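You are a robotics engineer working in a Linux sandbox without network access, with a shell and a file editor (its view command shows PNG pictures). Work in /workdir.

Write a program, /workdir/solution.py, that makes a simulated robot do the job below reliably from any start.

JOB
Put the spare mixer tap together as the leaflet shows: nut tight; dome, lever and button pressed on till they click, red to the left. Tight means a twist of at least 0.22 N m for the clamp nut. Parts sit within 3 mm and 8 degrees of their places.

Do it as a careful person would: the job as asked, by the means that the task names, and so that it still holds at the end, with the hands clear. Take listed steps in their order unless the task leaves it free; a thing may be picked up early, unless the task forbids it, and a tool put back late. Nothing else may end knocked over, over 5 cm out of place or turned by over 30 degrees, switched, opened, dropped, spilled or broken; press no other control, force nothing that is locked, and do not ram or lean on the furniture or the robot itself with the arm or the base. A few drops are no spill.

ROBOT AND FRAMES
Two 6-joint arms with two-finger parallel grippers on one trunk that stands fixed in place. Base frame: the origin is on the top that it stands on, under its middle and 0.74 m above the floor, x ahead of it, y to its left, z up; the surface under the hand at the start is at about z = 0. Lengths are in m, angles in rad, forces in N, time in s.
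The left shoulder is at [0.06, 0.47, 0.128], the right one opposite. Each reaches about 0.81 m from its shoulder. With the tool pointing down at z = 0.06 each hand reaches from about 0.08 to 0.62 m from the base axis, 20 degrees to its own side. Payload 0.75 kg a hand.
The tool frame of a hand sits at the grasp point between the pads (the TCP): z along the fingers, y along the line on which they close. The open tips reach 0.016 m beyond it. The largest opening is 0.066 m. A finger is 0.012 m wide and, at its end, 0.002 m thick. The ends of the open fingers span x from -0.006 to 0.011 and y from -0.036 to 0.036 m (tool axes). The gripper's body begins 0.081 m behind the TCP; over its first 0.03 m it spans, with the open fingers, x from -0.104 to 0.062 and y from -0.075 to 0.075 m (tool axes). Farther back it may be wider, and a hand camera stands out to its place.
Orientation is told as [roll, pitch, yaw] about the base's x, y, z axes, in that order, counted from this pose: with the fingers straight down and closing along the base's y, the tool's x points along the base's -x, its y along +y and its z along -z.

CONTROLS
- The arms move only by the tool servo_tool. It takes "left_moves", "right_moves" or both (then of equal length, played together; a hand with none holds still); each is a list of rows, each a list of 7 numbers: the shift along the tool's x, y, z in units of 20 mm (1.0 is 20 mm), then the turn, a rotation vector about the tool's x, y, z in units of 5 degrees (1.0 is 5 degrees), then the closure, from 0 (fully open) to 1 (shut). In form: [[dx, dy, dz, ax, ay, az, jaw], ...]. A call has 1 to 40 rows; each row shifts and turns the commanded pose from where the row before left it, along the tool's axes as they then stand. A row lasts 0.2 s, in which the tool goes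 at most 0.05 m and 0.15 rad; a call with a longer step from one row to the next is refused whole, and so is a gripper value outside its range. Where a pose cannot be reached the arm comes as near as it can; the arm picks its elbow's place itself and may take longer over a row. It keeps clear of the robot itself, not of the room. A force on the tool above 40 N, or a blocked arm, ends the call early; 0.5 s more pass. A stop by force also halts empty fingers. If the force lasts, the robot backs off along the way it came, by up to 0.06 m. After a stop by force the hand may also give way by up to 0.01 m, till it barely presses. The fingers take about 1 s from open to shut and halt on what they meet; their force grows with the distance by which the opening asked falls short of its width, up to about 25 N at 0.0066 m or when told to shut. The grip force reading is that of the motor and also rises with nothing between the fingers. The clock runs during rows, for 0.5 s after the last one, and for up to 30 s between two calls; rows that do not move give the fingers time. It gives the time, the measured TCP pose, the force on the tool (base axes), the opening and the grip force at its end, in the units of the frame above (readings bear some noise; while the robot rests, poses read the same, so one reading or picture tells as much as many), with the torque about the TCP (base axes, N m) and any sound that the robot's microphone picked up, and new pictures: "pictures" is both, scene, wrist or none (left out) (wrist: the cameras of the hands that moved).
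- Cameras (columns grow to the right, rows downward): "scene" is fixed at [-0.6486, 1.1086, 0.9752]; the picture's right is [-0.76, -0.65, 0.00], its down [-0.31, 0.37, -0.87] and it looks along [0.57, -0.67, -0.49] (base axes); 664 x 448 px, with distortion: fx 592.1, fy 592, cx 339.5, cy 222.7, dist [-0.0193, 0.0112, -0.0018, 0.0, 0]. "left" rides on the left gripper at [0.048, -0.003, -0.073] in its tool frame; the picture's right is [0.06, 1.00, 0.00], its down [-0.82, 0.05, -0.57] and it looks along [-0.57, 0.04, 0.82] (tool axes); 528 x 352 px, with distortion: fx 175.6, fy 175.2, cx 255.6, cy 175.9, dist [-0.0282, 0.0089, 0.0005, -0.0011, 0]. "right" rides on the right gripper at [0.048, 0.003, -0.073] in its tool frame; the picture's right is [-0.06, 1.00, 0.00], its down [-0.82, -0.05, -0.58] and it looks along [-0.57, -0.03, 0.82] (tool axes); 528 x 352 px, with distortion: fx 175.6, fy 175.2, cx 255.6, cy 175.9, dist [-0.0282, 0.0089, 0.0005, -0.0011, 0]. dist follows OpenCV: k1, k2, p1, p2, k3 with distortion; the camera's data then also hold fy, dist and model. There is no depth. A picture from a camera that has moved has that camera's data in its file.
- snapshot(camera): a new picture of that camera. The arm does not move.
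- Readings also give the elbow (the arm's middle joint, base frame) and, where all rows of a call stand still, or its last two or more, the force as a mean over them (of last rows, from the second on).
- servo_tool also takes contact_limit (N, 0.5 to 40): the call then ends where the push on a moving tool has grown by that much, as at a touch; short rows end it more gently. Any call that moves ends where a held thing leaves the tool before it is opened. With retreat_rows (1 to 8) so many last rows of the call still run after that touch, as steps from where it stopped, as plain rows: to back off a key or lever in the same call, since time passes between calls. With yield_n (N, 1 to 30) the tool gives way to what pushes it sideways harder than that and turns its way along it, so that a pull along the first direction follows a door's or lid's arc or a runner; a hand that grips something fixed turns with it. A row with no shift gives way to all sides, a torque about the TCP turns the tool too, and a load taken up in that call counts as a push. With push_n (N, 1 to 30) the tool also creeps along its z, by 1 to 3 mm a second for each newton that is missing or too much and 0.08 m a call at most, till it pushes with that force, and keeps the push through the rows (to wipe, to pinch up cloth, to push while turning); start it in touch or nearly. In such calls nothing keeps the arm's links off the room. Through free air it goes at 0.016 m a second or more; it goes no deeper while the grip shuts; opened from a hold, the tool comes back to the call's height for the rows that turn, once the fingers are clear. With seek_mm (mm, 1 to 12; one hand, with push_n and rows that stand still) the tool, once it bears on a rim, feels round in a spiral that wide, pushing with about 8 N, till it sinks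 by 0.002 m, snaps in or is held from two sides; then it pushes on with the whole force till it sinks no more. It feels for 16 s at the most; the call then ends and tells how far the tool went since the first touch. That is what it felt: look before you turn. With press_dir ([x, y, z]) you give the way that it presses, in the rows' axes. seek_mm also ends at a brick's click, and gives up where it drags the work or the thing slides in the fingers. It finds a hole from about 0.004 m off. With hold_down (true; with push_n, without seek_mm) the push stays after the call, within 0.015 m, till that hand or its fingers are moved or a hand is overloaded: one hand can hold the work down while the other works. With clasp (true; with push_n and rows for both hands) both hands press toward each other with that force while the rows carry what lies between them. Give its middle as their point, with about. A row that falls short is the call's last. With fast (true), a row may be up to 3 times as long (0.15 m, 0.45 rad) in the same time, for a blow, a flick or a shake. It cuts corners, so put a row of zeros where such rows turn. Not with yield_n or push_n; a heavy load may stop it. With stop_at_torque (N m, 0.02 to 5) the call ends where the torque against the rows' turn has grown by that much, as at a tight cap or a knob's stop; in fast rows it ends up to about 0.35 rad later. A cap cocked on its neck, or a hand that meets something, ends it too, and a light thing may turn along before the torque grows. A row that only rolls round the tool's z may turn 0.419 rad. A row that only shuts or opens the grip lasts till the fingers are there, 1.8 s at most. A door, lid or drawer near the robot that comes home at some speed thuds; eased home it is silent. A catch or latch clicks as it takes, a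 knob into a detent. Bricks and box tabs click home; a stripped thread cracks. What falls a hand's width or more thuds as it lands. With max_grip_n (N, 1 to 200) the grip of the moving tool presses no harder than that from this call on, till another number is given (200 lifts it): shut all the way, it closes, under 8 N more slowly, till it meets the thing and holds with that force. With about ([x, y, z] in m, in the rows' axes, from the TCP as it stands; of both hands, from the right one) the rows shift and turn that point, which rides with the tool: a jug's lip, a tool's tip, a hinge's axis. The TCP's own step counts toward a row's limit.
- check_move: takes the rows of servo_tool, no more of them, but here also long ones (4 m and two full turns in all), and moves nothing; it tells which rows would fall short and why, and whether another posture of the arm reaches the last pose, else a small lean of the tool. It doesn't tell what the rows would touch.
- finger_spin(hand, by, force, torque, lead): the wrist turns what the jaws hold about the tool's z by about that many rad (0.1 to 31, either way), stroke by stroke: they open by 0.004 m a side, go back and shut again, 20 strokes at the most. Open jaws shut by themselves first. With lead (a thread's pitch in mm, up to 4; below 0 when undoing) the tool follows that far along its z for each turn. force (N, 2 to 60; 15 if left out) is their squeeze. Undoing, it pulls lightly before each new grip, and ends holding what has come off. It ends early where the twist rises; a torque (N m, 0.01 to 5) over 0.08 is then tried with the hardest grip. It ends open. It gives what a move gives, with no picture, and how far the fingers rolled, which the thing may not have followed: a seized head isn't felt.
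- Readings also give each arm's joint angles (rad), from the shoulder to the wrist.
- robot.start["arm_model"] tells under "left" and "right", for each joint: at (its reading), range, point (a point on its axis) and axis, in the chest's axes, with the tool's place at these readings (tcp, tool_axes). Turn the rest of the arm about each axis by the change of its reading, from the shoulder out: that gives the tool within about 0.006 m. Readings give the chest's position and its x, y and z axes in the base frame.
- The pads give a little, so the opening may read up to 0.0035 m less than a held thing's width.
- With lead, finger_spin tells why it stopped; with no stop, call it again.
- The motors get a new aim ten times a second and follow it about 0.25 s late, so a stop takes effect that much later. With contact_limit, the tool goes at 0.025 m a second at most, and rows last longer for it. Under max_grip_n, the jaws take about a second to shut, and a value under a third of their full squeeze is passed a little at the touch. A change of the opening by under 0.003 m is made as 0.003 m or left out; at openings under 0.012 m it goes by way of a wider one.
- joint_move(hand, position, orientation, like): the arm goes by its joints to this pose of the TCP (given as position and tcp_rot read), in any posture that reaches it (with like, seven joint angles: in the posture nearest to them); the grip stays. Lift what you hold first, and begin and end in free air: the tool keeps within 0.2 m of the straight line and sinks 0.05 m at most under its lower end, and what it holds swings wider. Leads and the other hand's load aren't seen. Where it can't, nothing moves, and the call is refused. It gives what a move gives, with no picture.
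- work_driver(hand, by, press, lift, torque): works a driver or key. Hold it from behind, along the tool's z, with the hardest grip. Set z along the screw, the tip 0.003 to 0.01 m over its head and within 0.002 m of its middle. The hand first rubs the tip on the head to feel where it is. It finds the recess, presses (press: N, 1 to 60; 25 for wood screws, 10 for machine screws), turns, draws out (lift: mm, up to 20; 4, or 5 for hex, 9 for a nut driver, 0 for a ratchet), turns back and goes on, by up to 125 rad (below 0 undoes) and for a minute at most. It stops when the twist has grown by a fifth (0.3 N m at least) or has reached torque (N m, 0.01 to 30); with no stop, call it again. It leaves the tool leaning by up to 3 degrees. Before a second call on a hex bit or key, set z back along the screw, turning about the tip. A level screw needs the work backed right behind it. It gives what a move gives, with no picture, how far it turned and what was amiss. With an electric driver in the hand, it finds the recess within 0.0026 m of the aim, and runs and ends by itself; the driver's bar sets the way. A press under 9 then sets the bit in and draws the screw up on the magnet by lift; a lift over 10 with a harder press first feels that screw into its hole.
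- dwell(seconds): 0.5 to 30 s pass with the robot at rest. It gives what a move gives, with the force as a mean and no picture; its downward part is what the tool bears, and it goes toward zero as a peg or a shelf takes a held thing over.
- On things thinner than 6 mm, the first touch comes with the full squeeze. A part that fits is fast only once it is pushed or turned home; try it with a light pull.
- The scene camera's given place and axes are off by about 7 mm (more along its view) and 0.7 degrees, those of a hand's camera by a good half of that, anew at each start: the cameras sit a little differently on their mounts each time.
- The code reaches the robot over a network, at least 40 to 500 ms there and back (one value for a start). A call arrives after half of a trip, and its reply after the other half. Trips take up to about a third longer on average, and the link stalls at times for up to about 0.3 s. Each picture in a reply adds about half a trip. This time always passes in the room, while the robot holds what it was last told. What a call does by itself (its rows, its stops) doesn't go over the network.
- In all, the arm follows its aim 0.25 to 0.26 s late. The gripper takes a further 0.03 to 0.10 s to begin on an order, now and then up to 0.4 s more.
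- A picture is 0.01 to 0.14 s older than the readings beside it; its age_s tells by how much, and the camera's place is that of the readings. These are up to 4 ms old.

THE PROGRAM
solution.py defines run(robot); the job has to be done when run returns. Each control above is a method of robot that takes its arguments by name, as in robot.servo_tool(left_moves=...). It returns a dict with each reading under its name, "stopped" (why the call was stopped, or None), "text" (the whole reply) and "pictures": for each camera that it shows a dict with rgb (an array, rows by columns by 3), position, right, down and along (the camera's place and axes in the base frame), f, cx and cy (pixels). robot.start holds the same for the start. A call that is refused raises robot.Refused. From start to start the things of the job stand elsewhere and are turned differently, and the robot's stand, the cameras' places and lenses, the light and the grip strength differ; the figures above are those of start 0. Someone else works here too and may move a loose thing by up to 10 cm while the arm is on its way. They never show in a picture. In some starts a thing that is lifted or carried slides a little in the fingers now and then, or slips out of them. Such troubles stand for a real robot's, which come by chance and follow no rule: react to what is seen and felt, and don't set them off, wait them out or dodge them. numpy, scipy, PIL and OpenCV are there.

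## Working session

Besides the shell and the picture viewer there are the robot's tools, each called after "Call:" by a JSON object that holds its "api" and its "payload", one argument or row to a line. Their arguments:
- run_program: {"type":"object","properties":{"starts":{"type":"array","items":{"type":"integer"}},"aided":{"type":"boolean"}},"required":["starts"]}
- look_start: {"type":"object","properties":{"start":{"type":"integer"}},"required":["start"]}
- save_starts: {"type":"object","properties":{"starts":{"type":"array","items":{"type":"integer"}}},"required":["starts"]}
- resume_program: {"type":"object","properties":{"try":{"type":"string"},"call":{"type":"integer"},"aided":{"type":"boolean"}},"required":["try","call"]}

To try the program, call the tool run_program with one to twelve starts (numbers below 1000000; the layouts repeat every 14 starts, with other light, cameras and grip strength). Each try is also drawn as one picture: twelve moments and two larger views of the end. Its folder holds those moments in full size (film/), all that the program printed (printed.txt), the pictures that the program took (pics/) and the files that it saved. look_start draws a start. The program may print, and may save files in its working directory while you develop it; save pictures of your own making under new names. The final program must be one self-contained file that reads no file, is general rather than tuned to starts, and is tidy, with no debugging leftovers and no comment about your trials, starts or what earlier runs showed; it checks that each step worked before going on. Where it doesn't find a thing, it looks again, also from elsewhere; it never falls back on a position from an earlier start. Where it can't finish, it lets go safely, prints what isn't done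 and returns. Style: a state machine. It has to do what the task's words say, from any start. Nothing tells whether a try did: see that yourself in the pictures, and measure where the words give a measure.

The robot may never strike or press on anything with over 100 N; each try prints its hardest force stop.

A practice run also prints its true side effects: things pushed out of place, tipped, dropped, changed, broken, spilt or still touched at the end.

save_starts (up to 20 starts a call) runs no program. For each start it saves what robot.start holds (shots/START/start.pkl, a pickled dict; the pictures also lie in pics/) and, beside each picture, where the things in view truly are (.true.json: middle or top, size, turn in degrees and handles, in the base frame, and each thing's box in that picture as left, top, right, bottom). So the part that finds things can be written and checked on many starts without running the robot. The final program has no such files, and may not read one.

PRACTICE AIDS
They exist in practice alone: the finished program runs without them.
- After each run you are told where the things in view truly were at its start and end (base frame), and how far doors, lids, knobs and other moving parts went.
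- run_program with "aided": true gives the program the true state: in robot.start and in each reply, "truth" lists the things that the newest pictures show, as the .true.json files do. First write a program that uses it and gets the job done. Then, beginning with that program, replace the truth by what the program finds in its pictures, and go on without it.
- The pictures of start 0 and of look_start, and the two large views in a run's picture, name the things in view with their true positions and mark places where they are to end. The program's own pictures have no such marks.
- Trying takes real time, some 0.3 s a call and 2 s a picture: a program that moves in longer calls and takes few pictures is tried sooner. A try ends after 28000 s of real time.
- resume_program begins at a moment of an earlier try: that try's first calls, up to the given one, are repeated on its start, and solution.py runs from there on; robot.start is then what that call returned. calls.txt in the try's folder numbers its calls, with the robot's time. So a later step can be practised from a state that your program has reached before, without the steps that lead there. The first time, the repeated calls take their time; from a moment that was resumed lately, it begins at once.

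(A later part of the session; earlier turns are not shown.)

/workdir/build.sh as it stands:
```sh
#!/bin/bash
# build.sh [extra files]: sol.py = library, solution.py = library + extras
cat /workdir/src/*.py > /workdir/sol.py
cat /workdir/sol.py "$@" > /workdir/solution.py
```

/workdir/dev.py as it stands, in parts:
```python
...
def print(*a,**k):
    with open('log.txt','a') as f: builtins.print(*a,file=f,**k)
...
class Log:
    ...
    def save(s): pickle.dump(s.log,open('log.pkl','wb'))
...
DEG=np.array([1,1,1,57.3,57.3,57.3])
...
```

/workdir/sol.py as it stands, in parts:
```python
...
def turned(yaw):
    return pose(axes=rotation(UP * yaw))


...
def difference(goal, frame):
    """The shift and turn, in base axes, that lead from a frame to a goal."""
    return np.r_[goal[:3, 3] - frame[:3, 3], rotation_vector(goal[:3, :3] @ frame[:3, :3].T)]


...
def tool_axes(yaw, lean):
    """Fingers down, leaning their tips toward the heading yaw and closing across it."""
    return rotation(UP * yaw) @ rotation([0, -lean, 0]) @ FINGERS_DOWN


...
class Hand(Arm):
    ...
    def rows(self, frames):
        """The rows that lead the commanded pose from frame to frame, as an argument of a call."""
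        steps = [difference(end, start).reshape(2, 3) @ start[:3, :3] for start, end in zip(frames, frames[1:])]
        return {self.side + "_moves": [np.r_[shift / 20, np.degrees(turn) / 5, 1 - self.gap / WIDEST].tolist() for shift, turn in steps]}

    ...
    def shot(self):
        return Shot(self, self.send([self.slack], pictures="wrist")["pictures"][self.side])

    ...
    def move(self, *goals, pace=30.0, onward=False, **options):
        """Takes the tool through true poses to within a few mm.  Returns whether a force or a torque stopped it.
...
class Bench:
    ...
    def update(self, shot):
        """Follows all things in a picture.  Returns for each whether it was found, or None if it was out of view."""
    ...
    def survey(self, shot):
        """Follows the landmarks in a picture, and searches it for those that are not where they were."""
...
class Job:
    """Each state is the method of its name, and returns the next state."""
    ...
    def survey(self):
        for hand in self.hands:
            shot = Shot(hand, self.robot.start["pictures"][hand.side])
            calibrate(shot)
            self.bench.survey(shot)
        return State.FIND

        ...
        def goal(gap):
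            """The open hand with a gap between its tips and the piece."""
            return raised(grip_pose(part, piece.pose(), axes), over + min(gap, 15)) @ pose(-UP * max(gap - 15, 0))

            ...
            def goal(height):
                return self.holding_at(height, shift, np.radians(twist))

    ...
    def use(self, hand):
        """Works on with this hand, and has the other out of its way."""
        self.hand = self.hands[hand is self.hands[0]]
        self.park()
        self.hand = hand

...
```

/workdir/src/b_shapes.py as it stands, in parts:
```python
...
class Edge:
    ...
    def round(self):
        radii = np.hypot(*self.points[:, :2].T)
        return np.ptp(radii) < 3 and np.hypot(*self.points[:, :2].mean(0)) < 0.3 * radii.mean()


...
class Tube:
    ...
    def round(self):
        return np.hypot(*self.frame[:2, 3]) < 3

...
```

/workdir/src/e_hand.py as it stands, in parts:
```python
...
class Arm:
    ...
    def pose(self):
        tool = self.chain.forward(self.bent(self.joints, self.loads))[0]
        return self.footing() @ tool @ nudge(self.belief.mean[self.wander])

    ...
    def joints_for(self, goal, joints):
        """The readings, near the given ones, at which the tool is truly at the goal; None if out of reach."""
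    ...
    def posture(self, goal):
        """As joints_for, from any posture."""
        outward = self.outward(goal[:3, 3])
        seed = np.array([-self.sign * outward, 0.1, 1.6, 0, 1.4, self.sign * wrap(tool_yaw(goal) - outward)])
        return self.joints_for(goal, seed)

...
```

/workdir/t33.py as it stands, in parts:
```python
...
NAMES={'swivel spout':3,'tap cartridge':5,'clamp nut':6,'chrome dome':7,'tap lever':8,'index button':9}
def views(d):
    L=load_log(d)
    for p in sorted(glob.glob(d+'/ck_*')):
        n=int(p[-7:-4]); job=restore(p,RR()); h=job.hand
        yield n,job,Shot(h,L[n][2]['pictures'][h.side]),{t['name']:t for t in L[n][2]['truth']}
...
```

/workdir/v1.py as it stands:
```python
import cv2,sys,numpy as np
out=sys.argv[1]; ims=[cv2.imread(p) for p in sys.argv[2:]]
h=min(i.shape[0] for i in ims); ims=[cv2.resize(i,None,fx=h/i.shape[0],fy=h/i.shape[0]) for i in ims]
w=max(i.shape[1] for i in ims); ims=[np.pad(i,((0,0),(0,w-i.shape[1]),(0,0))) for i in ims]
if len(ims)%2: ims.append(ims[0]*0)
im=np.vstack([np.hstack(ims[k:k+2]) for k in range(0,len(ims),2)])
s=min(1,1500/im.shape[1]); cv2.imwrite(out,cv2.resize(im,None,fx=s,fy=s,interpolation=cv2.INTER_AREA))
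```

```bash
cd /workdir && cat src/e_hand.py src/e_move.py; cat t33.py; cat dev.py | head -80; cat x5.py; cat res.sh
```

```text
# ---------------------------------------------------------------- arms

JOINTS = [0, 1, 3, 4, 5, 6]
WIDEST, FULL_GRIP = 66.0, 200
LEANS = np.radians(np.arange(0, 41, 5))


class Chain:
    """An arm as its readings tell it."""

    def __init__(self, start, side):
        model, chest = start["arm_model"][side], np.array(start["chest position"])
        self.rest = np.array(model["at"])[JOINTS]
        self.points = 1000 * (np.array(model["point"])[JOINTS] + chest)
        self.axes = unit(np.array(model["axis"])[JOINTS])
        self.tool = pose(1000 * (model["tcp"] + chest), Rotation.from_matrix(np.transpose(model["tool_axes"])).as_matrix())
        self.limits = np.array(model["range"])[JOINTS] + [0.12, -0.12]
        self.limits[2, 0] = 0.42

    def forward(self, joints):
        """The tool's pose, and a point on each joint's axis with that axis."""
        turn, shift, points, axes = np.eye(3), np.zeros(3), [], []
        for point, axis, angle in zip(self.points, self.axes, joints - self.rest):
            point, axis = turn @ point + shift, turn @ axis
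            step = rotation(axis * angle)
            turn, shift = step @ turn, step @ (shift - point) + point
            points.append(point)
            axes.append(axis)
        return pose(shift, turn) @ self.tool, np.array(points), np.array(axes)

    def solve(self, goal, joints):
        """Joint angles near the given ones that bring the tool to the goal, or None."""
        scale = np.array([1, 1, 1, 300, 300, 300])
        for _ in range(40):
            tool, points, axes = self.forward(joints)
            error = difference(goal, tool) * scale
            if np.abs(error).max() < 1e-3:
                return joints
            jacobian = np.vstack([np.cross(axes, tool[:3, 3] - points).T, 300 * axes.T])
            step = np.linalg.solve(jacobian.T @ jacobian + np.eye(6), jacobian.T @ error)
            joints = joints + step * min(1, 0.4 / np.abs(step).max())
        return None

    def loads(self, joints):
        """A rough measure, in N m, of the arm's weight on each joint."""
        tool, points, axes = self.forward(joints)
        middles = (points[1] + points[2]) / 2, (points[2] + points[4]) / 2, (points[4] + tool[:3, 3]) / 2
        return sum(0.0085 * (np.cross(UP, middle - points) * axes).sum(1) * (np.arange(6) <= last)
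                   for middle, last in zip(middles, (1, 2, 5)))


class Arm:
    """Where a hand and its camera truly are."""

    WANDER = np.array([0.8, 0.8, 0.8, 0.004, 0.004, 0.004])

    def __init__(self, start, side, belief):
        self.side, self.belief = side, belief
        self.sign = 1 if side == "left" else -1
        self.chain = Chain(start, side)
        self.offset, self.sag = belief.add([0.03] * 6), belief.add([0.012] * 6)
        self.stand, self.wander = belief.add(doubt(3, 3, 0.006, 0.006)), belief.add(self.WANDER)
        self.mounting = belief.add([4, 3, 4.5, 0.004, 0.004, 0.004])
        s = self.sign
        axes = np.transpose([(0.0599 * s, 0.9982, 0), (-0.8167, 0.0489 * s, -0.575), (-0.5739, 0.0346 * s, 0.8182)])
        self.drawn_mount = pose((47.6, -2.8 * s, -73.5), Rotation.from_matrix(axes).as_matrix())
        self.joints = self.chain.rest
        self.read(start)

    def read(self, reply):
        axes = Rotation.from_euler("xyz", reply[self.side + "_tcp_rot"]).as_matrix() @ FINGERS_DOWN
        self.reading = pose(1000 * np.array(reply[self.side + "_position"]), axes)
        self.opening = 1000 * reply[self.side + "_grip_width"]
        coarse = np.array(reply[self.side + "_joint angles"])[JOINTS]
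        joints = self.chain.solve(self.reading, coarse)
        joints = coarse if joints is None else joints
        self.belief.fade(self.wander, np.exp(-np.linalg.norm(joints - self.joints) / 1.5 - 0.002), self.WANDER)
        self.joints, self.loads = joints, self.chain.loads(joints)

    def bent(self, joints, loads):
        return joints + self.belief.mean[self.offset] + self.belief.mean[self.sag] * loads

    def footing(self):
        shoulder = pose(self.chain.points[1])
        return shoulder @ nudge(self.belief.mean[self.stand]) @ inverse(shoulder)

    def pose(self):
        tool = self.chain.forward(self.bent(self.joints, self.loads))[0]
        return self.footing() @ tool @ nudge(self.belief.mean[self.wander])

    def jacobian(self):
        _, points, axes = self.chain.forward(self.bent(self.joints, self.loads))
        result = np.zeros((6, Belief.SIZE))
        result[:, self.offset] = np.vstack([np.cross(points, axes).T, axes.T])
        result[:, self.sag] = result[:, self.offset] * self.loads
        result[:, self.stand] = twist_map(pose(self.chain.points[1]))
        result[:, self.wander] = twist_map(self.pose())
        return result

    def mount(self):
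        error = self.belief.mean[self.mounting]
        return pose(self.drawn_mount[:3, 3] + error[:3], rotation(error[3:]) @ self.drawn_mount[:3, :3])

    def camera(self):
        return self.pose() @ self.mount()

    def camera_jacobian(self):
        result = self.jacobian()
        result[:, self.mounting] = twist_map(self.pose() @ pose(self.mount()[:3, 3]))
        return result

    def joints_for(self, goal, joints):
        """The readings, near the given ones, at which the tool is truly at the goal; None if out of reach."""
        wanted = inverse(self.footing()) @ goal @ inverse(nudge(self.belief.mean[self.wander]))
        bent = self.chain.solve(wanted, joints)
        if bent is None:
            return None
        joints = bent
        for _ in range(3):
            joints = joints + bent - self.bent(joints, self.chain.loads(joints))
        inside = (joints > self.chain.limits[:, 0]) & (joints < self.chain.limits[:, 1])
        return joints if inside.all() else None

    def outward(self, point):
        """The heading from the shoulder to a point."""
        return np.arctan2(*(point - self.chain.points[1])[1::-1])

    def posture(self, goal):
        """As joints_for, from any posture."""
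        outward = self.outward(goal[:3, 3])
        seed = np.array([-self.sign * outward, 0.1, 1.6, 0, 1.4, self.sign * wrap(tool_yaw(goal) - outward)])
        return self.joints_for(goal, seed)

    def reaches(self, *goals, bend=0.55):
        """Whether all these poses can be taken with this bend left in the elbow."""
        return all(joints is not None and joints[2] > bend for joints in map(self.posture, goals))

    def stance(self, point, yaw=None):
        """The most upright pose in reach that has the fingertips at a point, or None."""
        yaw = self.outward(point) if yaw is None else yaw
        return next((tool for tool in (tips_at(point, tool_axes(yaw, lean)) for lean in LEANS) if self.reaches(tool)), None)


class Trouble(Exception):
    """A step did not go as planned."""


class Hand(Arm):
    """Moves an arm in true places, making up for the friction in its joints."""

    def __init__(self, robot, side, belief):
        super().__init__(robot.start, side, belief)
        self.robot = robot
        self.command = self.reading     # where the last row left the commanded pose
        self.slack = self.joints        # the command under which the joints rest without strain
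        self.gap = WIDEST               # the opening that is asked of the fingers
        self.clicks = 0

    def rows(self, frames):
        """The rows that lead the commanded pose from frame to frame, as an argument of a call."""
        steps = [difference(end, start).reshape(2, 3) @ start[:3, :3] for start, end in zip(frames, frames[1:])]
        return {self.side + "_moves": [np.r_[shift / 20, np.degrees(turn) / 5, 1 - self.gap / WIDEST].tolist() for shift, turn in steps]}

    def send(self, commands, **options):
        """Plays commanded joint angles as rows.  Returns the last reply."""
        frames = [self.command]
        for command in commands:
            last = frames[-1]
            shift, turn = difference(self.chain.forward(command)[0], last).reshape(2, 3)
            count = int(max(np.linalg.norm(shift) / 45, np.linalg.norm(turn) / 0.14)) + 1
            frames += [pose(last[:3, 3] + share * shift, rotation(share * turn) @ last[:3, :3]) for share in np.arange(1, count + 1) / count]
        for first in range(0, len(frames) - 1, 40):
            reply = self.robot.servo_tool(**self.rows(frames[first:first + 41]), **options)
            self.read(reply)
            self.command = frames[first:first + 41][-1]
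            self.clicks += "snap" in str(reply.get("heard"))
            resting = self.joints + self.friction(self.joints)[0]
            if "now the measured" in reply["text"]:
                self.command, self.slack = self.reading, resting
            elif "out of reach" in reply["text"]:
                if np.linalg.norm(difference(self.command, self.chain.forward(resting)[0])[:3]) > 6:
                    self.command, self.slack = self.chain.forward(resting)[0], resting
                raise Trouble(f"the {self.side} arm cannot go there")
            if reply["stopped"]:
                break
        return reply

    def clears_body(self, *goals):
        """Whether the arm would keep off the robot's own body on its way through these poses."""
        stops = [self.joints] + [joints for joints in map(self.posture, goals) if joints is not None]
        way = [self.chain.forward(joints)[0] for start, end in zip(stops, stops[1:]) for joints in np.linspace(start, end, 5)[1:]]
        return "robot's body" not in self.robot.check_move(**self.rows([self.command] + way))["text"]

    def shot(self):
        return Shot(self, self.send([self.slack], pictures="wrist")["pictures"][self.side])

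    def grip(self, gap, force=FULL_GRIP):
        self.gap = min(gap, WIDEST)
        self.send([self.slack], max_grip_n=force)

    def path(self, start, end, pace):
        """Joint angles along a straight line, in steps of about pace that start and end gently."""
        first, last = self.chain.forward(start)[0][:3, 3], self.chain.forward(end)[0][:3, 3]
        count = int(1.3 * max(np.linalg.norm(last - first) / pace, np.abs(end - start).max() / 0.13)) + 1
        shares = np.arange(1, count + 1) / count
        path = []
        for share in (shares + 0.5 - 0.5 * np.cos(np.pi * shares)) / 2:
            between = start + share * (end - start)
            joints = self.chain.solve(pose(first + share * (last - first), self.chain.forward(between)[0][:3, :3]), between)
            path.append(between if joints is None or joints[2] < 0.35 else joints)
        return path

    def friction(self, joints):
        """The middle and half the width of the band in which a command leaves each joint at rest."""
        _, shoulder, elbow = self.chain.loads(joints)[:3]
        return (np.array([0, 11 - 2.35 * shoulder, 22 - 6.8 * elbow, 0, 0, 0]) / 1000,
                np.array([2.2, 7.5 + 1.6 * abs(shoulder), 7, 3.5, 3.5, 3.5]) / 1000)

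    def move(self, *goals, pace=30.0, onward=False, **options):
        """Takes the tool through true poses to within a few mm.  Returns whether a force or a torque stopped it.

        An onward move keeps the strain that the last one left, and may meet something."""
        path = [self.joints]
        for goal in goals:
            joints = None if goal is None else self.posture(goal)
            if joints is None:
                raise Trouble(f"a place is out of the {self.side} hand's reach")
            path += self.path(path[-1], joints, pace)
        strain = onward * (self.slack - self.joints - self.friction(self.joints)[0])
        commands, ahead = [], np.zeros(6)
        for before, joints in zip(path, path[1:]):
            (middle, half), step = self.friction(joints), joints - before
            ahead = ahead + (np.sign(step) * half - ahead) * (1 - np.exp(-np.abs(step) / 0.003))
            commands.append(joints + middle + strain + ahead)
        self.slack = path[-1] + middle + strain
        stopped = self.send(commands + [commands[-1], self.slack], **options)["stopped"]
        if stopped and (not onward or "left the tool" in stopped):
            raise Trouble(stopped)
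        return bool(stopped)

    def is_at(self, goal, aside, leeway):
        error = difference(goal, self.pose())
        return np.hypot(error[0], error[1]) < aside and abs(error[2]) < leeway

    def home_in(self, goal, leeway, aside=1.1, tries=5):
        """Repeats short moves till the tool is less than a leeway over or under a goal, and less than aside from it."""
        for _ in range(tries):
            if self.move(goal, pace=4, onward=True):
                raise Trouble("the hand has met something")
            if self.is_at(goal, aside, leeway):
                break

    def lead(self):
        """How far the command lies below the tool.  Each mm of it presses with about 0.7 N."""
        return self.chain.forward(self.joints + self.friction(self.joints)[0])[0][2, 3] - self.command[2, 3]

    def sink(self, goal_at, height, end, lead, stride=4.0):
        """Goes down through goal_at(height) to the end, a click, or till it presses with that lead.  Returns the height."""
        clicks, step = self.clicks, stride
        for _ in range(30):
            wanted = max(end, height - step)
            stopped = self.move(goal_at(wanted), pace=0.75 * stride, onward=True)
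            height = wanted + self.pose()[2, 3] - goal_at(wanted)[2, 3]
            if stopped or self.clicks > clicks or self.lead() > lead or height < end + 1:
                break
            step = stride if height > wanted + 2 else 12
        return height


"""scattered states: the view checkpoints with truth"""
from b2 import *
NAMES={'swivel spout':3,'tap cartridge':5,'clamp nut':6,'chrome dome':7,'tap lever':8,'index button':9}
def views(d):
    L=load_log(d)
    for p in sorted(glob.glob(d+'/ck_*')):
        n=int(p[-7:-4]); job=restore(p,RR()); h=job.hand
        yield n,job,Shot(h,L[n][2]['pictures'][h.side]),{t['name']:t for t in L[n][2]['truth']}
if __name__=='__main__':
    rows=[]
    for d in sorted(glob.glob('runs/068_*')):
        V=list(views(d)); row=[]; txt=[]
        for name in NAMES:
            best=None
            for n,job,s,T in V:
                if name in T:
                    c=np.array(T[name]['centre'])*1e3; u=s.pixels(placed(inverse(s.hand.camera()),c))
                    q=np.hypot(*(u-[256,130]))+500*(not s.shows(u+[[0,0],[12,12],[-12,12],[0,-12]]).all())
                    if best is None or q<best[0]: best=q,u,s,T[name]
            if best is None: row.append(np.zeros((240,240,3),np.uint8)); txt.append('-'); continue
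            _,u,s,t=best; k=1.8 if 'spout' in name else 2.8 if 'lever' in name else 4
            row.append(cv2.warpAffine(s.rgb[...,::-1],np.array([[k,0,120-k*u[0]],[0,k,120-k*u[1]]]),(240,240),flags=cv2.INTER_CUBIC)); txt.append(t.get('tilt'))
        rows.append(np.hstack(row)); print(d,txt)
    cv2.imwrite('v/a.png',np.vstack(rows))
# ---- dev harness
import pickle,time,os,traceback,builtins
def print(*a,**k):
    with open('log.txt','a') as f: builtins.print(*a,file=f,**k)
if not os.getcwd().startswith('/workdir/runs'): print=builtins.print
np.set_printoptions(precision=2,suppress=True,linewidth=220)
SH={'tap body':BODY,'base seal':SEAL,'chrome plinth':PLINTH,'bearing ring':RING,'swivel spout':SPOUT,'tap cartridge':CARTRIDGE,'clamp nut':NUT,'chrome dome':DOME,'tap lever':LEVER,'index button':BUTTON,'green tray':tray('green'),'yellow tray':tray('yellow')}
OFF={'swivel spout':62.5,'tap lever':32.5,'tap cartridge':1.5}
def truth_pose(t):
    return pose((t['centre'][0]*1e3,t['centre'][1]*1e3,t['foot_top_z'][0]*1e3))@turned(np.radians(t['yaw']))@pose((0,OFF.get(t['name'],0),0))
def extra(r): return [l for l in r['text'].split('\n') if not l.startswith(('time_s','left_','right_','chest','stops so far'))and 'joints allow' not in l and l.strip()]
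class Log:
    def __init__(s,robot):
        s._r=robot; s.start=robot.start; s.Refused=robot.Refused; s.log=[('start',{},s.pack(robot.start),None)]; s.note=None; s.last=robot.start
    def pack(s,r):
        r=dict(r); r['pictures']={c:{**p,'rgb':cv2.imencode('.png',p['rgb'])[1]} for c,p in (r.get('pictures') or {}).items() if c!='scene'}; return r
    def __getattr__(s,n):
        f=getattr(s._r,n)
        def g(**k):
            r=f(**k); s.log.append((n,k,s.pack(r),s.note))
            if n=='check_move':
                if 'body' in r['text']: print('   >>',len(s.log)-1,'check: body')
                return r
            s.last=r
            if extra(r): print('   >>',len(s.log)-1,n,extra(r))
            return r
        return g
    def save(s): pickle.dump(s.log,open('log.pkl','wb'))
def load_log(run):
    L=pickle.load(open(run+'/log.pkl','rb'))
    for e in L:
        for p in (e[2].get('pictures') or {}).values():
            if p['rgb'].ndim<3: p['rgb']=cv2.imdecode(p['rgb'],1)
    return L
def draw(shot,things,k=2):
    im=cv2.resize(shot.rgb[...,::-1],None,fx=k,fy=k,interpolation=cv2.INTER_CUBIC)
    for t in things:
        if t.known:
            for u in Outline(t,shot,things).spots: cv2.circle(im,(int((u[0]+.5)*k*16),int((u[1]+.5)*k*16)),6*k,(255,0,255),-1,cv2.LINE_AA,4)
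    return im
def truth_things(B,truth,sig=.4):
    order=['green tray','yellow tray','tap body']; things=[]
    for t in sorted(truth,key=lambda t:order.index(t['name']) if t['name'] in order else 9):
        if t['name'] in SH and 'yaw' in t:
            th=Thing(B,t['name'],SH[t['name']],0); th.put(truth_pose(t),doubt(sig if t['name'] not in OFF else 1,.1,.001,.006)); things.append(th)
    return things
DEG=np.array([1,1,1,57.3,57.3,57.3])
class _P(pickle.Pickler):
    def persistent_id(s,o):
        if isinstance(o,Log): return ('robot',)
        if isinstance(o,Enum): return ('enum',type(o).__name__,o.name)
        if isinstance(o,type) and globals().get(o.__name__) is o and o.__module__==Log.__module__: return ('g',o.__name__)
        if isinstance(o,Shape):
            for k,v in globals().items():
                if v is o: return ('g',k)
        if type(o).__name__=='Part':
            return ('part',[i for i,p in enumerate(PARTS) if p is o][0])
class _U(pickle.Unpickler):
    def persistent_load(s,k):
        return s.robot if k[0]=='robot' else globals()[k[1]][k[2]] if k[0]=='enum' else PARTS[k[1]] if k[0]=='part' else globals()[k[1]]
def checkpoint(job,robot,what=''):
    n=len(robot.log)-1+robot.first; _P(open(f'ck_{n:03d}.pkl','wb')).dump(job); print('CHECKPOINT',n,what)
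def restore(path,robot):
    u=_U(open(path,'rb')); u.robot=robot; robot.first=int(path.split('_')[-1][:-4]); return u.load()
Log.first=0
# ---- dev tracing
RESUME=None
def trace(job,robot):
    g=globals()
    def p(*a): print(len(robot.log)-1+robot.first,f"t={robot.last.get('time_s',0):.0f}",*a)
    def truth(t):
        c=[u for u in robot.last.get('truth',[]) if SH.get(u['name']) is (BODY if t is job.tap else t.shape)]
        if not c or not t.known: return ''
        u=min(c,key=lambda u:np.linalg.norm(np.array(u['centre'])*1e3-t.pose()[:3,3]))
        if 'yaw' not in u: return ''
        e=difference(t.pose(),truth_pose(u))*DEG
        return '%s err %s y%.0f true z%.0f tilt%s'%(t.name.split()[-1],e[:3].round(1),e[5],u['foot_top_z'][0]*1e3,u.get('tilt'))
    shares={}
    f0=g['follow']
    def follow(thing,*a):
        q=f0(thing,*a)
        if q is not None: shares[thing.name.split()[0 if 'tray' in thing.name else -1]]=round(float(q),2)
        return q
    g['follow']=follow
    u0=Bench.update
    def update(b,shot):
        shares.clear(); r=u0(b,shot); t=job.piece; rel=''
        if t.known and job.tap.known and np.hypot(*(t.pose()-job.tap.pose())[:2,3])<20:
            e=inverse(job.tap.pose())@t.pose(); rel='ON %s y%.1f t%.1f'%(e[:3,3].round(1),np.degrees(yaw_of(e)),np.degrees(tilt_of(e)))
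        p('look',shot.hand.side[0],' '.join(f'{k}:{v}' for k,v in shares.items()),rel,'|',truth(t),'|',truth(job.tap) if rel else '')
        cv2.imwrite(f'o_{len(robot.log)-1+robot.first:03d}.jpg',draw(shot,b.things),[1,80]); return r
    Bench.update=update
    s0=g['search']
    def search(shape,*a):
        r=s0(shape,*a); p('search',[(round(float(s),2),*map(int,f[:2,3]),int(np.degrees(yaw_of(f)))) for s,f in r]); return r
    g['search']=search
    o0=Bench.spot_on_tap
    def spot_on_tap(b,*a):
        r=o0(b,*a); p('ON TAP?',r,(b.piece.local()[:3,3],round(np.degrees(tilt_of(b.piece.local())))) if b.piece.known else ''); return r
    Bench.spot_on_tap=spot_on_tap
    for name in ('key_turn','button_turn'):
        def wrapped(*a,f=g[name],name=name):
            r=f(*a); p('   ',name,None if r is None else '%.0f'%np.degrees(wrap(r))); return r
        g[name]=wrapped
    m0=Hand.move
    def move(h,*goals,**k):
        r=m0(h,*goals,**k)
        if k.get('onward'):
            e=difference(h.pose(),goals[-1]); o=heading(h.outward(h.pose()[:3,3])); F=np.array(robot.last[h.side+'_force'])
            p('   step z%.1f e[%.1f %.1f %.1f] lead %.1f op %.1f F[%.0f %.0f]'%(job.lowest(h.pose()),e[:3]@o,e[:3]@np.cross(UP,o),e[2],h.lead(),h.opening,F@o,F[2]),'lean %.0f roll %.0f'%(np.degrees(np.arccos(-h.pose()[2,2])),np.degrees(wrap(tool_yaw(h.pose())-h.outward(h.pose()[:3,3])))),np.round(robot.last[h.side+'_ft_torque'][2],2) if 'stop_at_torque' in k else '')
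        return r
    Hand.move=move
    g0=Hand.grip
    def grip(h,*a):
        g0(h,*a); p('grip',a,'->',h.opening)
    Hand.grip=grip
    while job.state is not State.DONE and not (STOP and STOP(job)):
        p('==',job.part.name,job.state.name); _P(open(f'ck_{len(robot.log)-1+robot.first:03d}.pkl','wb')).dump(job)
        job.step()
    p('== END waiting',len(job.waiting))
STOP=None
def run(robot):
    robot=Log(robot)
    try: trace(restore(RESUME,robot) if RESUME else Job(robot),robot)
    except Exception: print(traceback.format_exc()); builtins.print(traceback.format_exc()[-300:])
    finally: robot.save()
#!/bin/bash
# res.sh run call "stop expression in job"
printf "RESUME='/workdir/runs/%s/ck_%03d.pkl'\nSTOP=lambda job: %s\n" "$1" "$2" "${3:-False}" > /workdir/r.py
/workdir/build.sh /workdir/dev.py /workdir/x5.py /workdir/r.py
```

```bash
cd /workdir && cat b2.py x6.py && python3 -c "
from t33 import *
for d in ['runs/068_start10','runs/068_start7']:
  seen={}
  for n,job,s,T in views(d):
    seen.update(T)
  for k in NAMES: print(seen.get(k))
"; python3 t33.py; nproc
```

```text
"""re-track the held piece at the looks of SET with the present shapes; errors against truth, relative to the tap"""
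import sys,re,glob
from sol import *
exec(open('dev.py').read())
class RR:
    first=0
def cases(runs,name):
    for d in sum([sorted(glob.glob(f'runs/{a}_start*')) for a in runs],[]):
        lines=open(d+'/log.txt').read().split('\n'); first=int(lines[0].split()[0]); L=None
        for i,l in enumerate(lines):
            m=re.match(r'(\d+) t=\d+ == (.*) SET$',l)
            if m and name in m.group(2):
                looks=[]
                for k in lines[i+1:]:
                    if '==' in k or len(looks)==3: break
                    if ' look ' in k: looks.append(int(k.split()[0]))
                L=L or load_log(d)
                yield d,int(m.group(1)),[L[k-first][2] for k in looks]
def evaluate(C,shape=None,show=None):
    out=[];sh=[]
    for d,ck,replies in C:
        job=restore(f'{d}/ck_{ck:03d}.pkl',RR()); h=job.hand; p=job.piece
        if shape: p.shape=shape
        p.loosen(doubt(2,2,.04,.02)); job.tap.loosen(doubt(1,0,0,.01))
        for r in replies:
            h.read(r); s=Shot(h,r['pictures'][h.side]); job.bench.update(s)
            sv=p.belief.save(); q=track(p,s,job.bench.things,9); p.belief.restore(sv)
            T=[t for t in r['truth'] if 'yaw' in t]; b=[t for t in T if t['name']=='tap body']
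            c=[t for t in T if SH.get(t['name']) is job.part.shape]
            if not b or not c: continue
            u=min(c,key=lambda u:np.linalg.norm(np.array(u['centre'])*1e3-p.pose()[:3,3]))
            tp=truth_pose(u); mid=u['centre'][2]*1e3-job.part.height/2
            e=(p.pose()[:3,3]-tp[:3,3])-(job.tap.pose()[:3,3]-truth_pose(b[0])[:3,3]); e[2]+=tp[2,3]-mid if any(job.part.shape is k for k in (RING,SEAL,PLINTH,NUT,DOME)) else 0
            a=unit(h.camera()[:3,2]*[1,1,0]); n=p.pose()[:3,2]
            out.append((e@a,e@np.cross(UP,a),e[2],57*n@a,u['tilt'])); sh.append(q)
        if show is not None: show.append(draw(s,job.bench.things,3))
    out=np.array(out); return f'n{len(out)} mean{out.mean(0)} sd{out.std(0)} share {np.mean(sh):.2f}'
# ---- dev: scatter parts
def run(robot):
    robot=Log(robot); job=Job(robot); job.survey()
    rnd=np.random.default_rng(int(abs(robot.start['left_position'][0]*1e4+robot.start['right_position'][1]*1e5)))
    def truth(part): return [(np.round(np.array(t['centre'])*1e3),t.get('yaw'),t.get('tilt')) for t in robot.last.get('truth',[]) if SH.get(t['name']) is part.shape]
    try:
        for k in (3,5,8,9,7,6):
            job.waiting=[PARTS[k]]; job.begin_part()
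            try:
                job.look_for(job.tap,np.array([330.,0,0])) if not job.tap.known else 0
                job.find(); job.pick(); h=job.hand
                for _ in range(30):
                    p=np.array([rnd.uniform(200,450),h.sign*rnd.uniform(110,230),rnd.uniform(110,150)])
                    T=pose(p,rotation(rnd.uniform(.5,.75)*heading(rnd.uniform(0,6.3)))@h.pose()[:3,:3])
                    if h.reaches(T,raised(T,70)) and job.bench.leaves_room(T) and h.clears_body(raised(T,70),T): break
                job.withdraw(); h.move(raised(h.pose(),30),raised(T,70),T); job.piece.forget(); h.grip(66); h.move(raised(T,70))
                job.travel(h.stance(np.array([p[0],p[1],190]))); h.shot(); print(job.part.name,p.round(),truth(job.part))
            except Trouble as t: print(job.part.name,t); job.piece.forget(); job.hand.grip(66); job.withdraw()
        job.waiting=list(PARTS); job.begin_part()
        for h in job.hands:
            job.use(h)
            for x,y in ((230,60),(370,60),(370,250),(230,250)):
                job.travel(pose((x,y*h.sign,210),tool_axes(0,0))); job.bench.update(h.shot()); checkpoint(job,robot,'view')
    except Exception: print(traceback.format_exc())
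    finally: robot.save()
{'name': 'swivel spout', 'centre': [0.302, 0.15, 0.028], 'size': [0.053, 0.178, 0.058], 'yaw': 115.0, 'tilt': 177, 'foot_top_z': [-0.003, 0.06]}
{'name': 'tap cartridge', 'centre': [0.383, -0.19, 0.036], 'size': [0.035, 0.038, 0.064], 'yaw': -93.0, 'tilt': 0, 'foot_top_z': [0.004, 0.068]}
{'name': 'clamp nut', 'centre': [0.343, -0.219, 0.012], 'size': [0.053, 0.053, 0.016], 'yaw': -86.0, 'tilt': 0, 'foot_top_z': [0.004, 0.02]}
{'name': 'chrome dome', 'centre': [0.285, -0.209, 0.021], 'size': [0.056, 0.056, 0.022], 'yaw': 173.0, 'tilt': 156, 'foot_top_z': [-0.004, 0.047]}
{'name': 'tap lever', 'centre': [0.353, -0.157, 0.021], 'size': [0.044, 0.109, 0.028], 'yaw': -57.0, 'tilt': 157, 'foot_top_z': [-0.005, 0.047]}
{'name': 'index button', 'centre': [0.3, 0.099, 0.006], 'size': [0.024, 0.024, 0.011], 'yaw': 73.0, 'tilt': 180, 'foot_top_z': [0.0, 0.011]}
{'name': 'swivel spout', 'centre': [0.347, 0.12, 0.027], 'size': [0.053, 0.178, 0.058], 'yaw': -153.0, 'tilt': 90, 'foot_top_z': [-0.017, 0.07]}
{'name': 'tap cartridge', 'centre': [0.385, -0.266, 0.036], 'size': [0.035, 0.038, 0.064], 'yaw': -87.0, 'tilt': 0, 'foot_top_z': [0.004, 0.068]}
{'name': 'clamp nut', 'centre': [0.193, -0.195, 0.02], 'size': [0.053, 0.053, 0.016], 'yaw': -93.0, 'tilt': 4, 'foot_top_z': [0.01, 0.03]}
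{'name': 'chrome dome', 'centre': [0.379, -0.188, 0.015], 'size': [0.056, 0.056, 0.022], 'yaw': -95.0, 'tilt': 0, 'foot_top_z': [0.004, 0.026]}
{'name': 'tap lever', 'centre': [0.205, -0.127, 0.013], 'size': [0.044, 0.109, 0.028], 'yaw': -130.0, 'tilt': 28, 'foot_top_z': [-0.023, 0.049]}
{'name': 'index button', 'centre': [0.211, 0.109, 0.006], 'size': [0.024, 0.024, 0.011], 'yaw': 165.0, 'tilt': 180, 'foot_top_z': [0.0, 0.011]}
runs/068_start1 [26, 0, 180, 61, 141, 90]
runs/068_start10 [177, 0, 0, 156, 157, 180]
runs/068_start2 [158, 0, 36, 16, 0, 180]
runs/068_start5 [17, 90, 0, 0, 165, 180]
runs/068_start7 [90, 0, 4, 0, 28, 180]
runs/068_start8 [8, 0, 167, 180, 0, 180]
2
```

View /workdir/v/a.png

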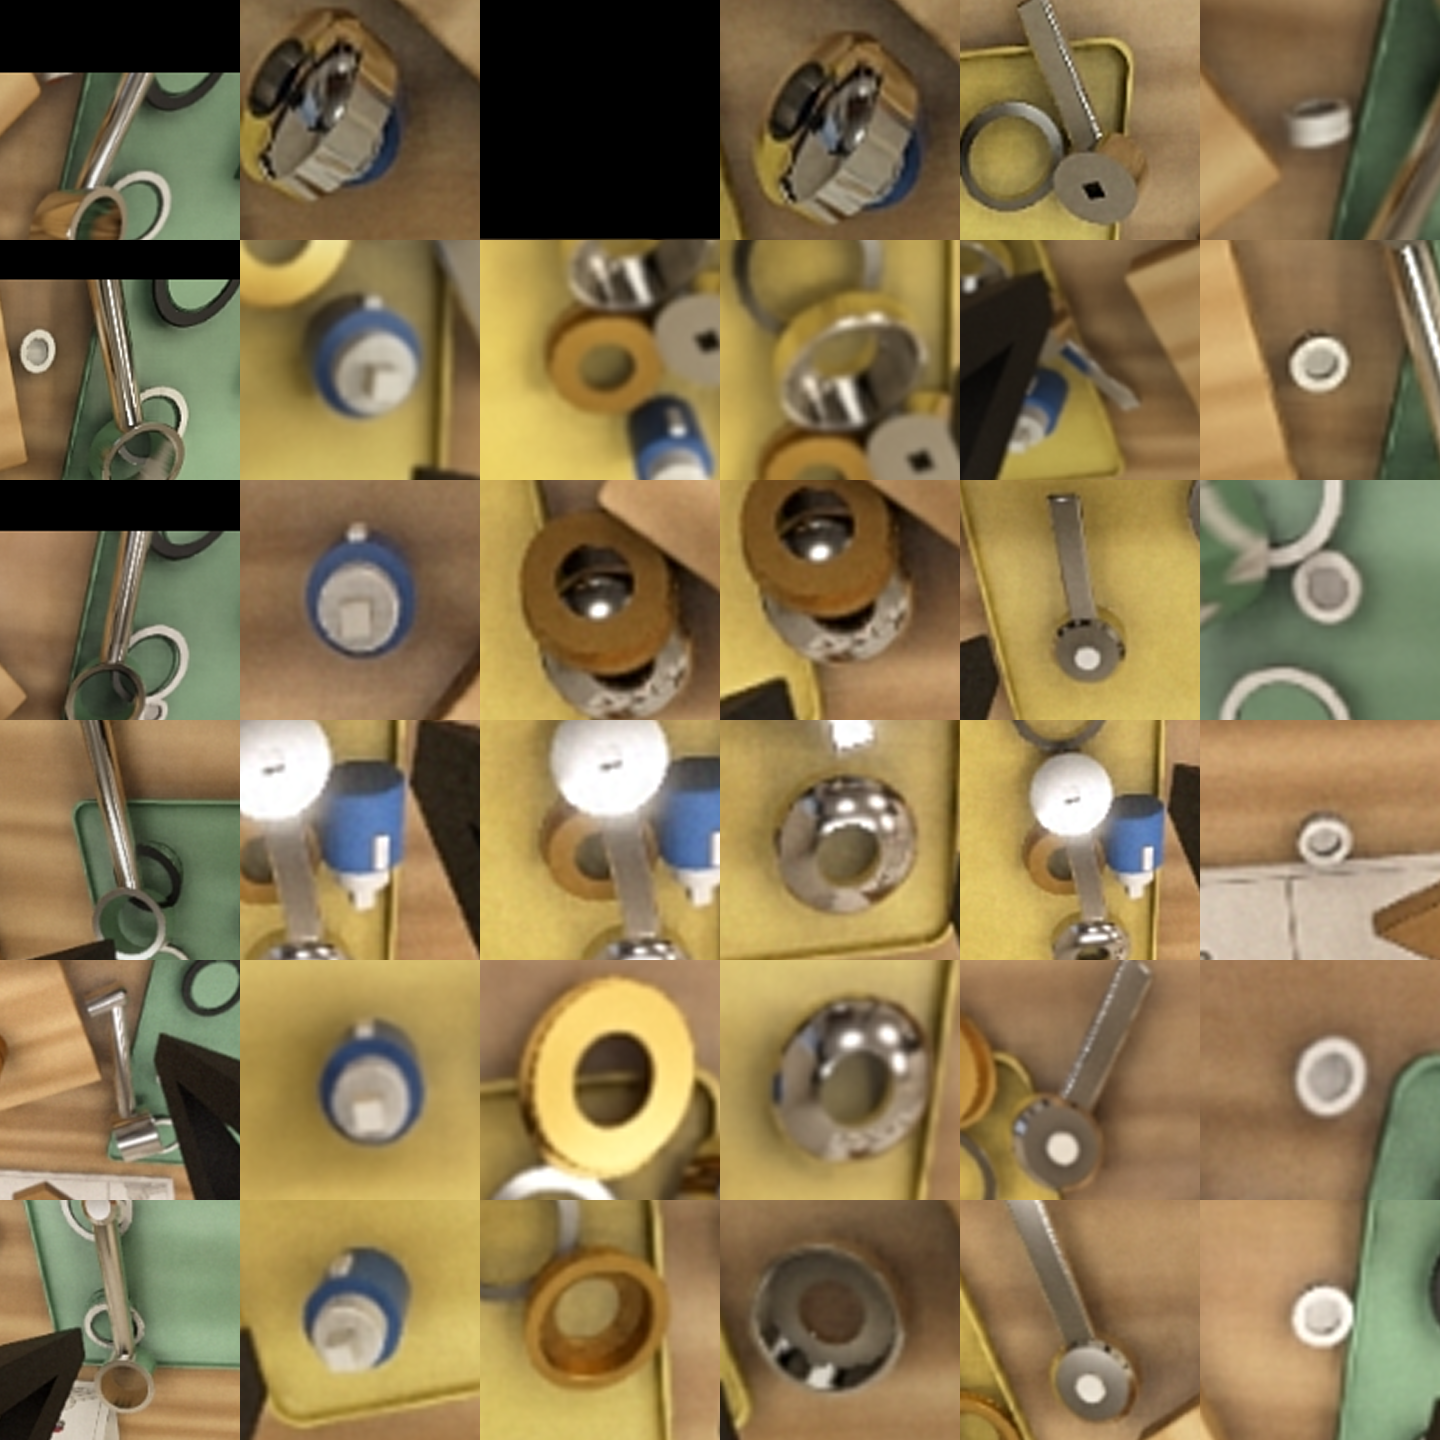

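```bash
cd /workdir && ./build.sh && cat > t34.py <<'E'
from t33 import *
n,job,s,T=next(views('runs/068_start10'))
L,R=job.hands
print(L.chain.limits.T, L.chain.rest, L.chain.points)
def post(h,goal):
    out=[]
    outward=h.outward(goal[:3,3])
    for j4 in (0,1.2,-1.2):
      for j6 in (0,-2,2):
        j=h.joints_for(goal,np.array([-h.sign*outward,0.1,1.6,j4,0.8,j6]))
        if j is not None and not any(np.allclose(j,k,atol=.01) for k in out): out.append(j)
    return out
for p in ((250,0,250),(330,0,280),(400,0,280),(330,0,220)):
    print(p)
    for h in (L,R):
        for roll in (0,np.pi/2,-np.pi/2,np.pi):
            g=pose(p,tool_axes(-h.sign*np.pi/2,np.pi/2))@turned(roll)
            print('  ',h.side,round(roll,1),h.posture(g),post(h,g))
E
python3 t34.py
```

```text
[[-2.93 -1.7   0.42 -2.93 -1.71 -2.93]
 [ 2.93  1.1   2.99  2.93  2.08  2.93]] [0.89 0.22 1.29 0.   1.65 0.89] [[ 59.9 470.   80.1]
 [ 59.9 470.  128.1]
 [137.6 374.  408. ]
 [263.1 218.8 420.9]
 [325.8 141.3 427.4]
 [324.9 142.  322.7]]
(250, 0, 250)
   left 0 [ 0.92  0.08  2.09  2.32  0.87 -2.41] [array([ 0.92,  0.08,  2.09,  2.32,  0.87, -2.41]), array([ 0.92,  0.08,  2.09, -0.82, -0.83,  0.73])]
   left 1.6 None [array([ 0.92,  0.08,  2.09, -0.82, -0.83, -0.84]), array([0.92, 0.08, 2.09, 2.32, 0.87, 2.3 ])]
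   left -1.6 [ 0.92  0.08  2.09  2.32  0.87 -0.84] [array([ 0.92,  0.08,  2.09,  2.32,  0.87, -0.84]), array([ 0.92,  0.08,  2.09, -0.82, -0.83,  2.3 ])]
   left 3.1 [0.92 0.08 2.09 2.32 0.87 0.73] [array([0.92, 0.08, 2.09, 2.32, 0.87, 0.73]), array([ 0.92,  0.08,  2.09, -0.82, -0.83, -2.41])]
   right 0 [ 0.94  0.08  2.11  2.26  0.84 -2.44] [array([ 0.94,  0.08,  2.11,  2.26,  0.84, -2.44])]
   right 1.6 [ 0.94  0.08  2.11  2.27  0.83 -0.88] [array([ 0.94,  0.08,  2.11,  2.27,  0.83, -0.88]), array([ 0.94,  0.08,  2.11, -0.87, -0.85,  2.26])]
   right -1.6 None [array([ 0.94,  0.08,  2.11, -0.88, -0.85, -0.87]), array([0.94, 0.08, 2.11, 2.26, 0.83, 2.27])]
   right 3.1 [0.94 0.08 2.11 2.27 0.83 0.7 ] [array([0.94, 0.08, 2.11, 2.27, 0.83, 0.7 ]), array([ 0.94,  0.08,  2.11, -0.87, -0.85, -2.44])]
(330, 0, 280)
   left 0 [ 0.75  0.18  1.84  2.05  0.92 -2.14] [array([ 0.75,  0.18,  1.84,  2.05,  0.92, -2.14]), array([ 0.75,  0.18,  1.84, -1.09, -0.88,  1.  ])]
   left 1.6 None [array([ 0.75,  0.18,  1.84, -1.09, -0.88, -0.57]), array([0.75, 0.18, 1.84, 2.05, 0.92, 2.57])]
   left -1.6 [ 0.75  0.18  1.84  2.05  0.92 -0.57] [array([ 0.75,  0.18,  1.84,  2.05,  0.92, -0.57]), array([ 0.75,  0.18,  1.84, -1.09, -0.88,  2.57])]
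   left 3.1 [0.75 0.18 1.84 2.05 0.92 1.  ] [array([0.75, 0.18, 1.84, 2.05, 0.92, 1.  ]), array([ 0.75,  0.18,  1.84, -1.09, -0.88, -2.14])]
   right 0 [ 0.77  0.18  1.86  2.    0.89 -2.17] [array([ 0.77,  0.18,  1.86,  2.  ,  0.89, -2.17]), array([ 0.77,  0.18,  1.86, -1.14, -0.9 ,  0.97])]
   right 1.6 [ 0.77  0.18  1.86  2.01  0.88 -0.6 ] [array([ 0.77,  0.18,  1.86,  2.01,  0.88, -0.6 ]), array([ 0.77,  0.18,  1.86, -1.13, -0.9 ,  2.54])]
   right -1.6 None [array([ 0.77,  0.17,  1.86, -1.14, -0.9 , -0.6 ]), array([0.77, 0.17, 1.86, 2.  , 0.88, 2.55])]
   right 3.1 [0.77 0.17 1.86 2.   0.88 0.97] [array([0.77, 0.17, 1.86, 2.  , 0.88, 0.97]), array([ 0.77,  0.17,  1.86, -1.14, -0.9 , -2.17])]
(400, 0, 280)
   left 0 [ 0.63  0.33  1.61  1.93  0.99 -2.01] [array([ 0.63,  0.33,  1.61,  1.93,  0.99, -2.01]), array([ 0.63,  0.33,  1.61, -1.21, -0.95,  1.13])]
   left 1.6 None [array([0.63, 0.33, 1.61, 1.93, 0.99, 2.7 ]), array([ 0.63,  0.34,  1.61, -1.21, -0.95, -0.44])]
   left -1.6 [ 0.63  0.33  1.61  1.93  0.99 -0.44] [array([ 0.63,  0.33,  1.61,  1.93,  0.99, -0.44])]
   left 3.1 [0.63 0.33 1.61 1.93 0.99 1.13] [array([0.63, 0.33, 1.61, 1.93, 0.99, 1.13]), array([ 0.63,  0.33,  1.61, -1.21, -0.95, -2.01])]
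   right 0 [ 0.65  0.33  1.63  1.88  0.96 -2.04] [array([ 0.65,  0.33,  1.63,  1.88,  0.96, -2.04]), array([ 0.65,  0.33,  1.63, -1.27, -0.98,  1.1 ])]
   right 1.6 [ 0.65  0.33  1.63  1.88  0.96 -0.47] [array([ 0.65,  0.33,  1.63,  1.88,  0.96, -0.47])]
   right -1.6 None [array([0.65, 0.33, 1.63, 1.87, 0.96, 2.68]), array([ 0.65,  0.33,  1.63, -1.27, -0.97, -0.46])]
   right 3.1 [0.65 0.33 1.63 1.88 0.95 1.1 ] [array([0.65, 0.33, 1.63, 1.88, 0.95, 1.1 ]), array([ 0.65,  0.33,  1.63, -1.26, -0.97, -2.04])]
(330, 0, 220)
   left 0 [ 0.75  0.28  1.92  2.18  1.   -2.35] [array([ 0.75,  0.28,  1.92,  2.18,  1.  , -2.35]), array([ 0.75,  0.28,  1.92, -0.97, -0.96,  0.79])]
   left 1.6 None [array([ 0.75,  0.28,  1.92, -0.97, -0.96, -0.78]), array([0.75, 0.28, 1.92, 2.18, 1.  , 2.36])]
   left -1.6 [ 0.75  0.28  1.92  2.18  1.   -0.78] [array([ 0.75,  0.28,  1.92,  2.18,  1.  , -0.78]), array([ 0.75,  0.28,  1.92, -0.97, -0.96,  2.36])]
   left 3.1 [0.75 0.28 1.92 2.18 1.   0.79] [array([0.75, 0.28, 1.92, 2.18, 1.  , 0.79]), array([ 0.75,  0.28,  1.92, -0.97, -0.96, -2.35])]
   right 0 [ 0.77  0.28  1.94  2.12  0.97 -2.38] [array([ 0.77,  0.28,  1.94,  2.12,  0.97, -2.38]), array([ 0.77,  0.28,  1.94, -1.02, -0.99,  0.77])]
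   right 1.6 [ 0.77  0.28  1.94  2.13  0.97 -0.81] [array([ 0.77,  0.28,  1.94,  2.13,  0.97, -0.81]), array([ 0.77,  0.28,  1.94, -1.01, -0.99,  2.33])]
   right -1.6 None [array([ 0.77,  0.28,  1.94, -1.02, -0.98, -0.8 ]), array([0.77, 0.28, 1.94, 2.12, 0.97, 2.34])]
   right 3.1 [0.77 0.28 1.94 2.13 0.97 0.76] [array([0.77, 0.28, 1.94, 2.13, 0.97, 0.76]), array([ 0.77,  0.28,  1.94, -1.01, -0.98, -2.38])]
```

```bash
cd /workdir && cat > x7.py <<'E'
# ---- dev: hands facing
def run(robot):
    robot=Log(robot); job=Job(robot); job.survey()
    try:
        L,R=job.hands
        def face(h,back,roll): return pose((300,back*h.sign,280),tool_axes(-h.sign*np.pi/2,np.pi/2))@turned(roll)
        job.use(L); L.gap=30; L.move(pose((300,150,280),tool_axes(-1,0))); L.move(face(L,17,-np.pi/2)); print(L.joints,difference(L.pose(),face(L,17,-np.pi/2))*DEG)
        for k in range(3):
            L.move(face(L,17,-np.pi/2),onward=True,pace=4); print(difference(L.pose(),face(L,17,-np.pi/2))*DEG)
        R.gap=40; R.move(face(R,150,np.pi)); print(R.joints,difference(R.pose(),face(R,150,np.pi))*DEG)
        for back in (100,60,40,30,25,20,15,10,0):
            r=robot.check_move(**R.rows([R.command,face(R,back,np.pi)])); builtins.print(back,r['text'][:300])
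        for back in (110,70,45,35,28,22):
            R.move(face(R,back,np.pi),onward=True,pace=8); print(back,difference(R.pose(),face(R,back,np.pi))*DEG,robot.last['right_force'])
            cv2.imwrite(f'o_{back}.jpg',R.shot().rgb[...,::-1])
        cv2.imwrite('o_L.jpg',L.shot().rgb[...,::-1])
    except Exception: print(traceback.format_exc())
    finally: robot.save()
E
./build.sh dev.py x7.py
```

```text
(no output)
```

Call:
{"api": "run_program", "payload": {
  "starts": [1],
  "aided": true
}}

```text
start 1: the program ran to its end; ended at 47 s after 29 calls; force stops 0; side effects: none; picture: runs/069_start1/film.png
truly, at the start (base frame, m): tap body middle [0.29, -0.002, 0.054], turned 135.0 degrees; base seal middle [0.249, 0.197, 0.014], turned -91.0 degrees; chrome plinth middle [0.252, -0.218, 0.009], turned -89.0 degrees; bearing ring middle [0.337, 0.196, 0.015], turned -91.0 degrees; swivel spout middle [0.371, 0.283, 0.033], turned -91.0 degrees; bearing ring middle [0.425, 0.194, 0.015], turned -91.0 degrees; tap cartridge middle [0.428, -0.303, 0.036], turned -89.0 degrees; clamp nut middle [0.34, -0.216, 0.012], turned -89.0 degrees; chrome dome middle [0.428, -0.214, 0.015], turned -89.0 degrees; tap lever middle [0.294, -0.305, 0.018], turned -89.0 degrees; index button middle [0.26, 0.381, 0.006], turned 152.0 degrees; yellow tray middle [0.341, -0.26, 0.006], turned -89.0 degrees; green tray middle [0.337, 0.24, 0.013], turned -91.0 degrees; tap leaflet middle [0.604, -0.001, 0.133], turned -90.0 degrees; yellow tea towel middle [0.288, -0.587, 0.028], its own corners [[0.285, -0.63, 0.001], [0.256, -0.708, 0.001], [0.338, -0.592, 0.001], [0.334, -0.452, 0.001]], 19% lying open
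truly, at the end (base frame, m): tap body middle [0.29, -0.002, 0.054], turned 135.0 degrees; base seal middle [0.249, 0.197, 0.014], turned -91.0 degrees; chrome plinth middle [0.252, -0.218, 0.009], turned -89.0 degrees; bearing ring middle [0.337, 0.196, 0.015], turned -91.0 degrees; swivel spout middle [0.371, 0.283, 0.033], turned -91.0 degrees; bearing ring middle [0.425, 0.194, 0.015], turned -91.0 degrees; tap cartridge middle [0.428, -0.303, 0.036], turned -89.0 degrees; clamp nut middle [0.34, -0.216, 0.012], turned -89.0 degrees; chrome dome middle [0.428, -0.214, 0.015], turned -89.0 degrees; tap lever middle [0.294, -0.305, 0.018], turned -89.0 degrees; index button middle [0.26, 0.381, 0.006], turned 152.0 degrees; green tray middle [0.337, 0.24, 0.013], turned -91.0 degrees; tap leaflet middle [0.604, -0.001, 0.133], turned -90.0 degrees; yellow tray middle [0.341, -0.26, 0.006], turned -89.0 degrees
100 every row is in reach
60 every row is in reach
40 every row is in reach
30 every row is in reach
25 every row is in reach
20 every row is in reach
15 every row is in reach
10 every row is in reach
0 every row is in reach
```

```bash
cd /workdir && cat runs/069_start1/log.txt; python3 v1.py v/a.png runs/069_start1/o_110.jpg runs/069_start1/o_45.jpg runs/069_start1/o_22.jpg runs/069_start1/o_L.jpg
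```

```text
[ 0.81  0.08  1.98  2.02  0.88 -0.66] [ 1.99 -0.09  1.14  0.05 -0.02  0.02]
[ 0.7  -0.09 -0.77 -0.06 -0.19  0.25]
[-0.8  -0.3  -1.77  0.22  0.21 -0.15]
[-0.5  -0.19 -0.97 -0.01  0.1  -0.09]
[ 0.46 -0.15  2.27  1.85  1.17  0.98] [ 0.1  -0.77  0.31  0.12 -0.05  0.05]
110 [ 0.92  0.16 -0.74  0.13 -0.23 -0.02] [1.8, -0.1, -2.2]
70 [-2.25 -0.03 -0.33 -0.42  0.02  0.01] [-3.0, -1.2, -1.5]
45 [ 1.68  0.44 -0.24 -0.04 -0.08 -0.13] [1.8, 0.0, -0.6]
35 [-0.68  0.37 -0.42 -0.08  0.09  0.04] [0.0, 0.5, -0.3]
28 [ 1.02 -0.36  1.04  0.15 -0.1   0.03] [1.9, 1.4, 0.2]
22 [-0.23 -0.09 -0.5  -0.21  0.18 -0.09] [1.0, -1.5, -1.1]
```

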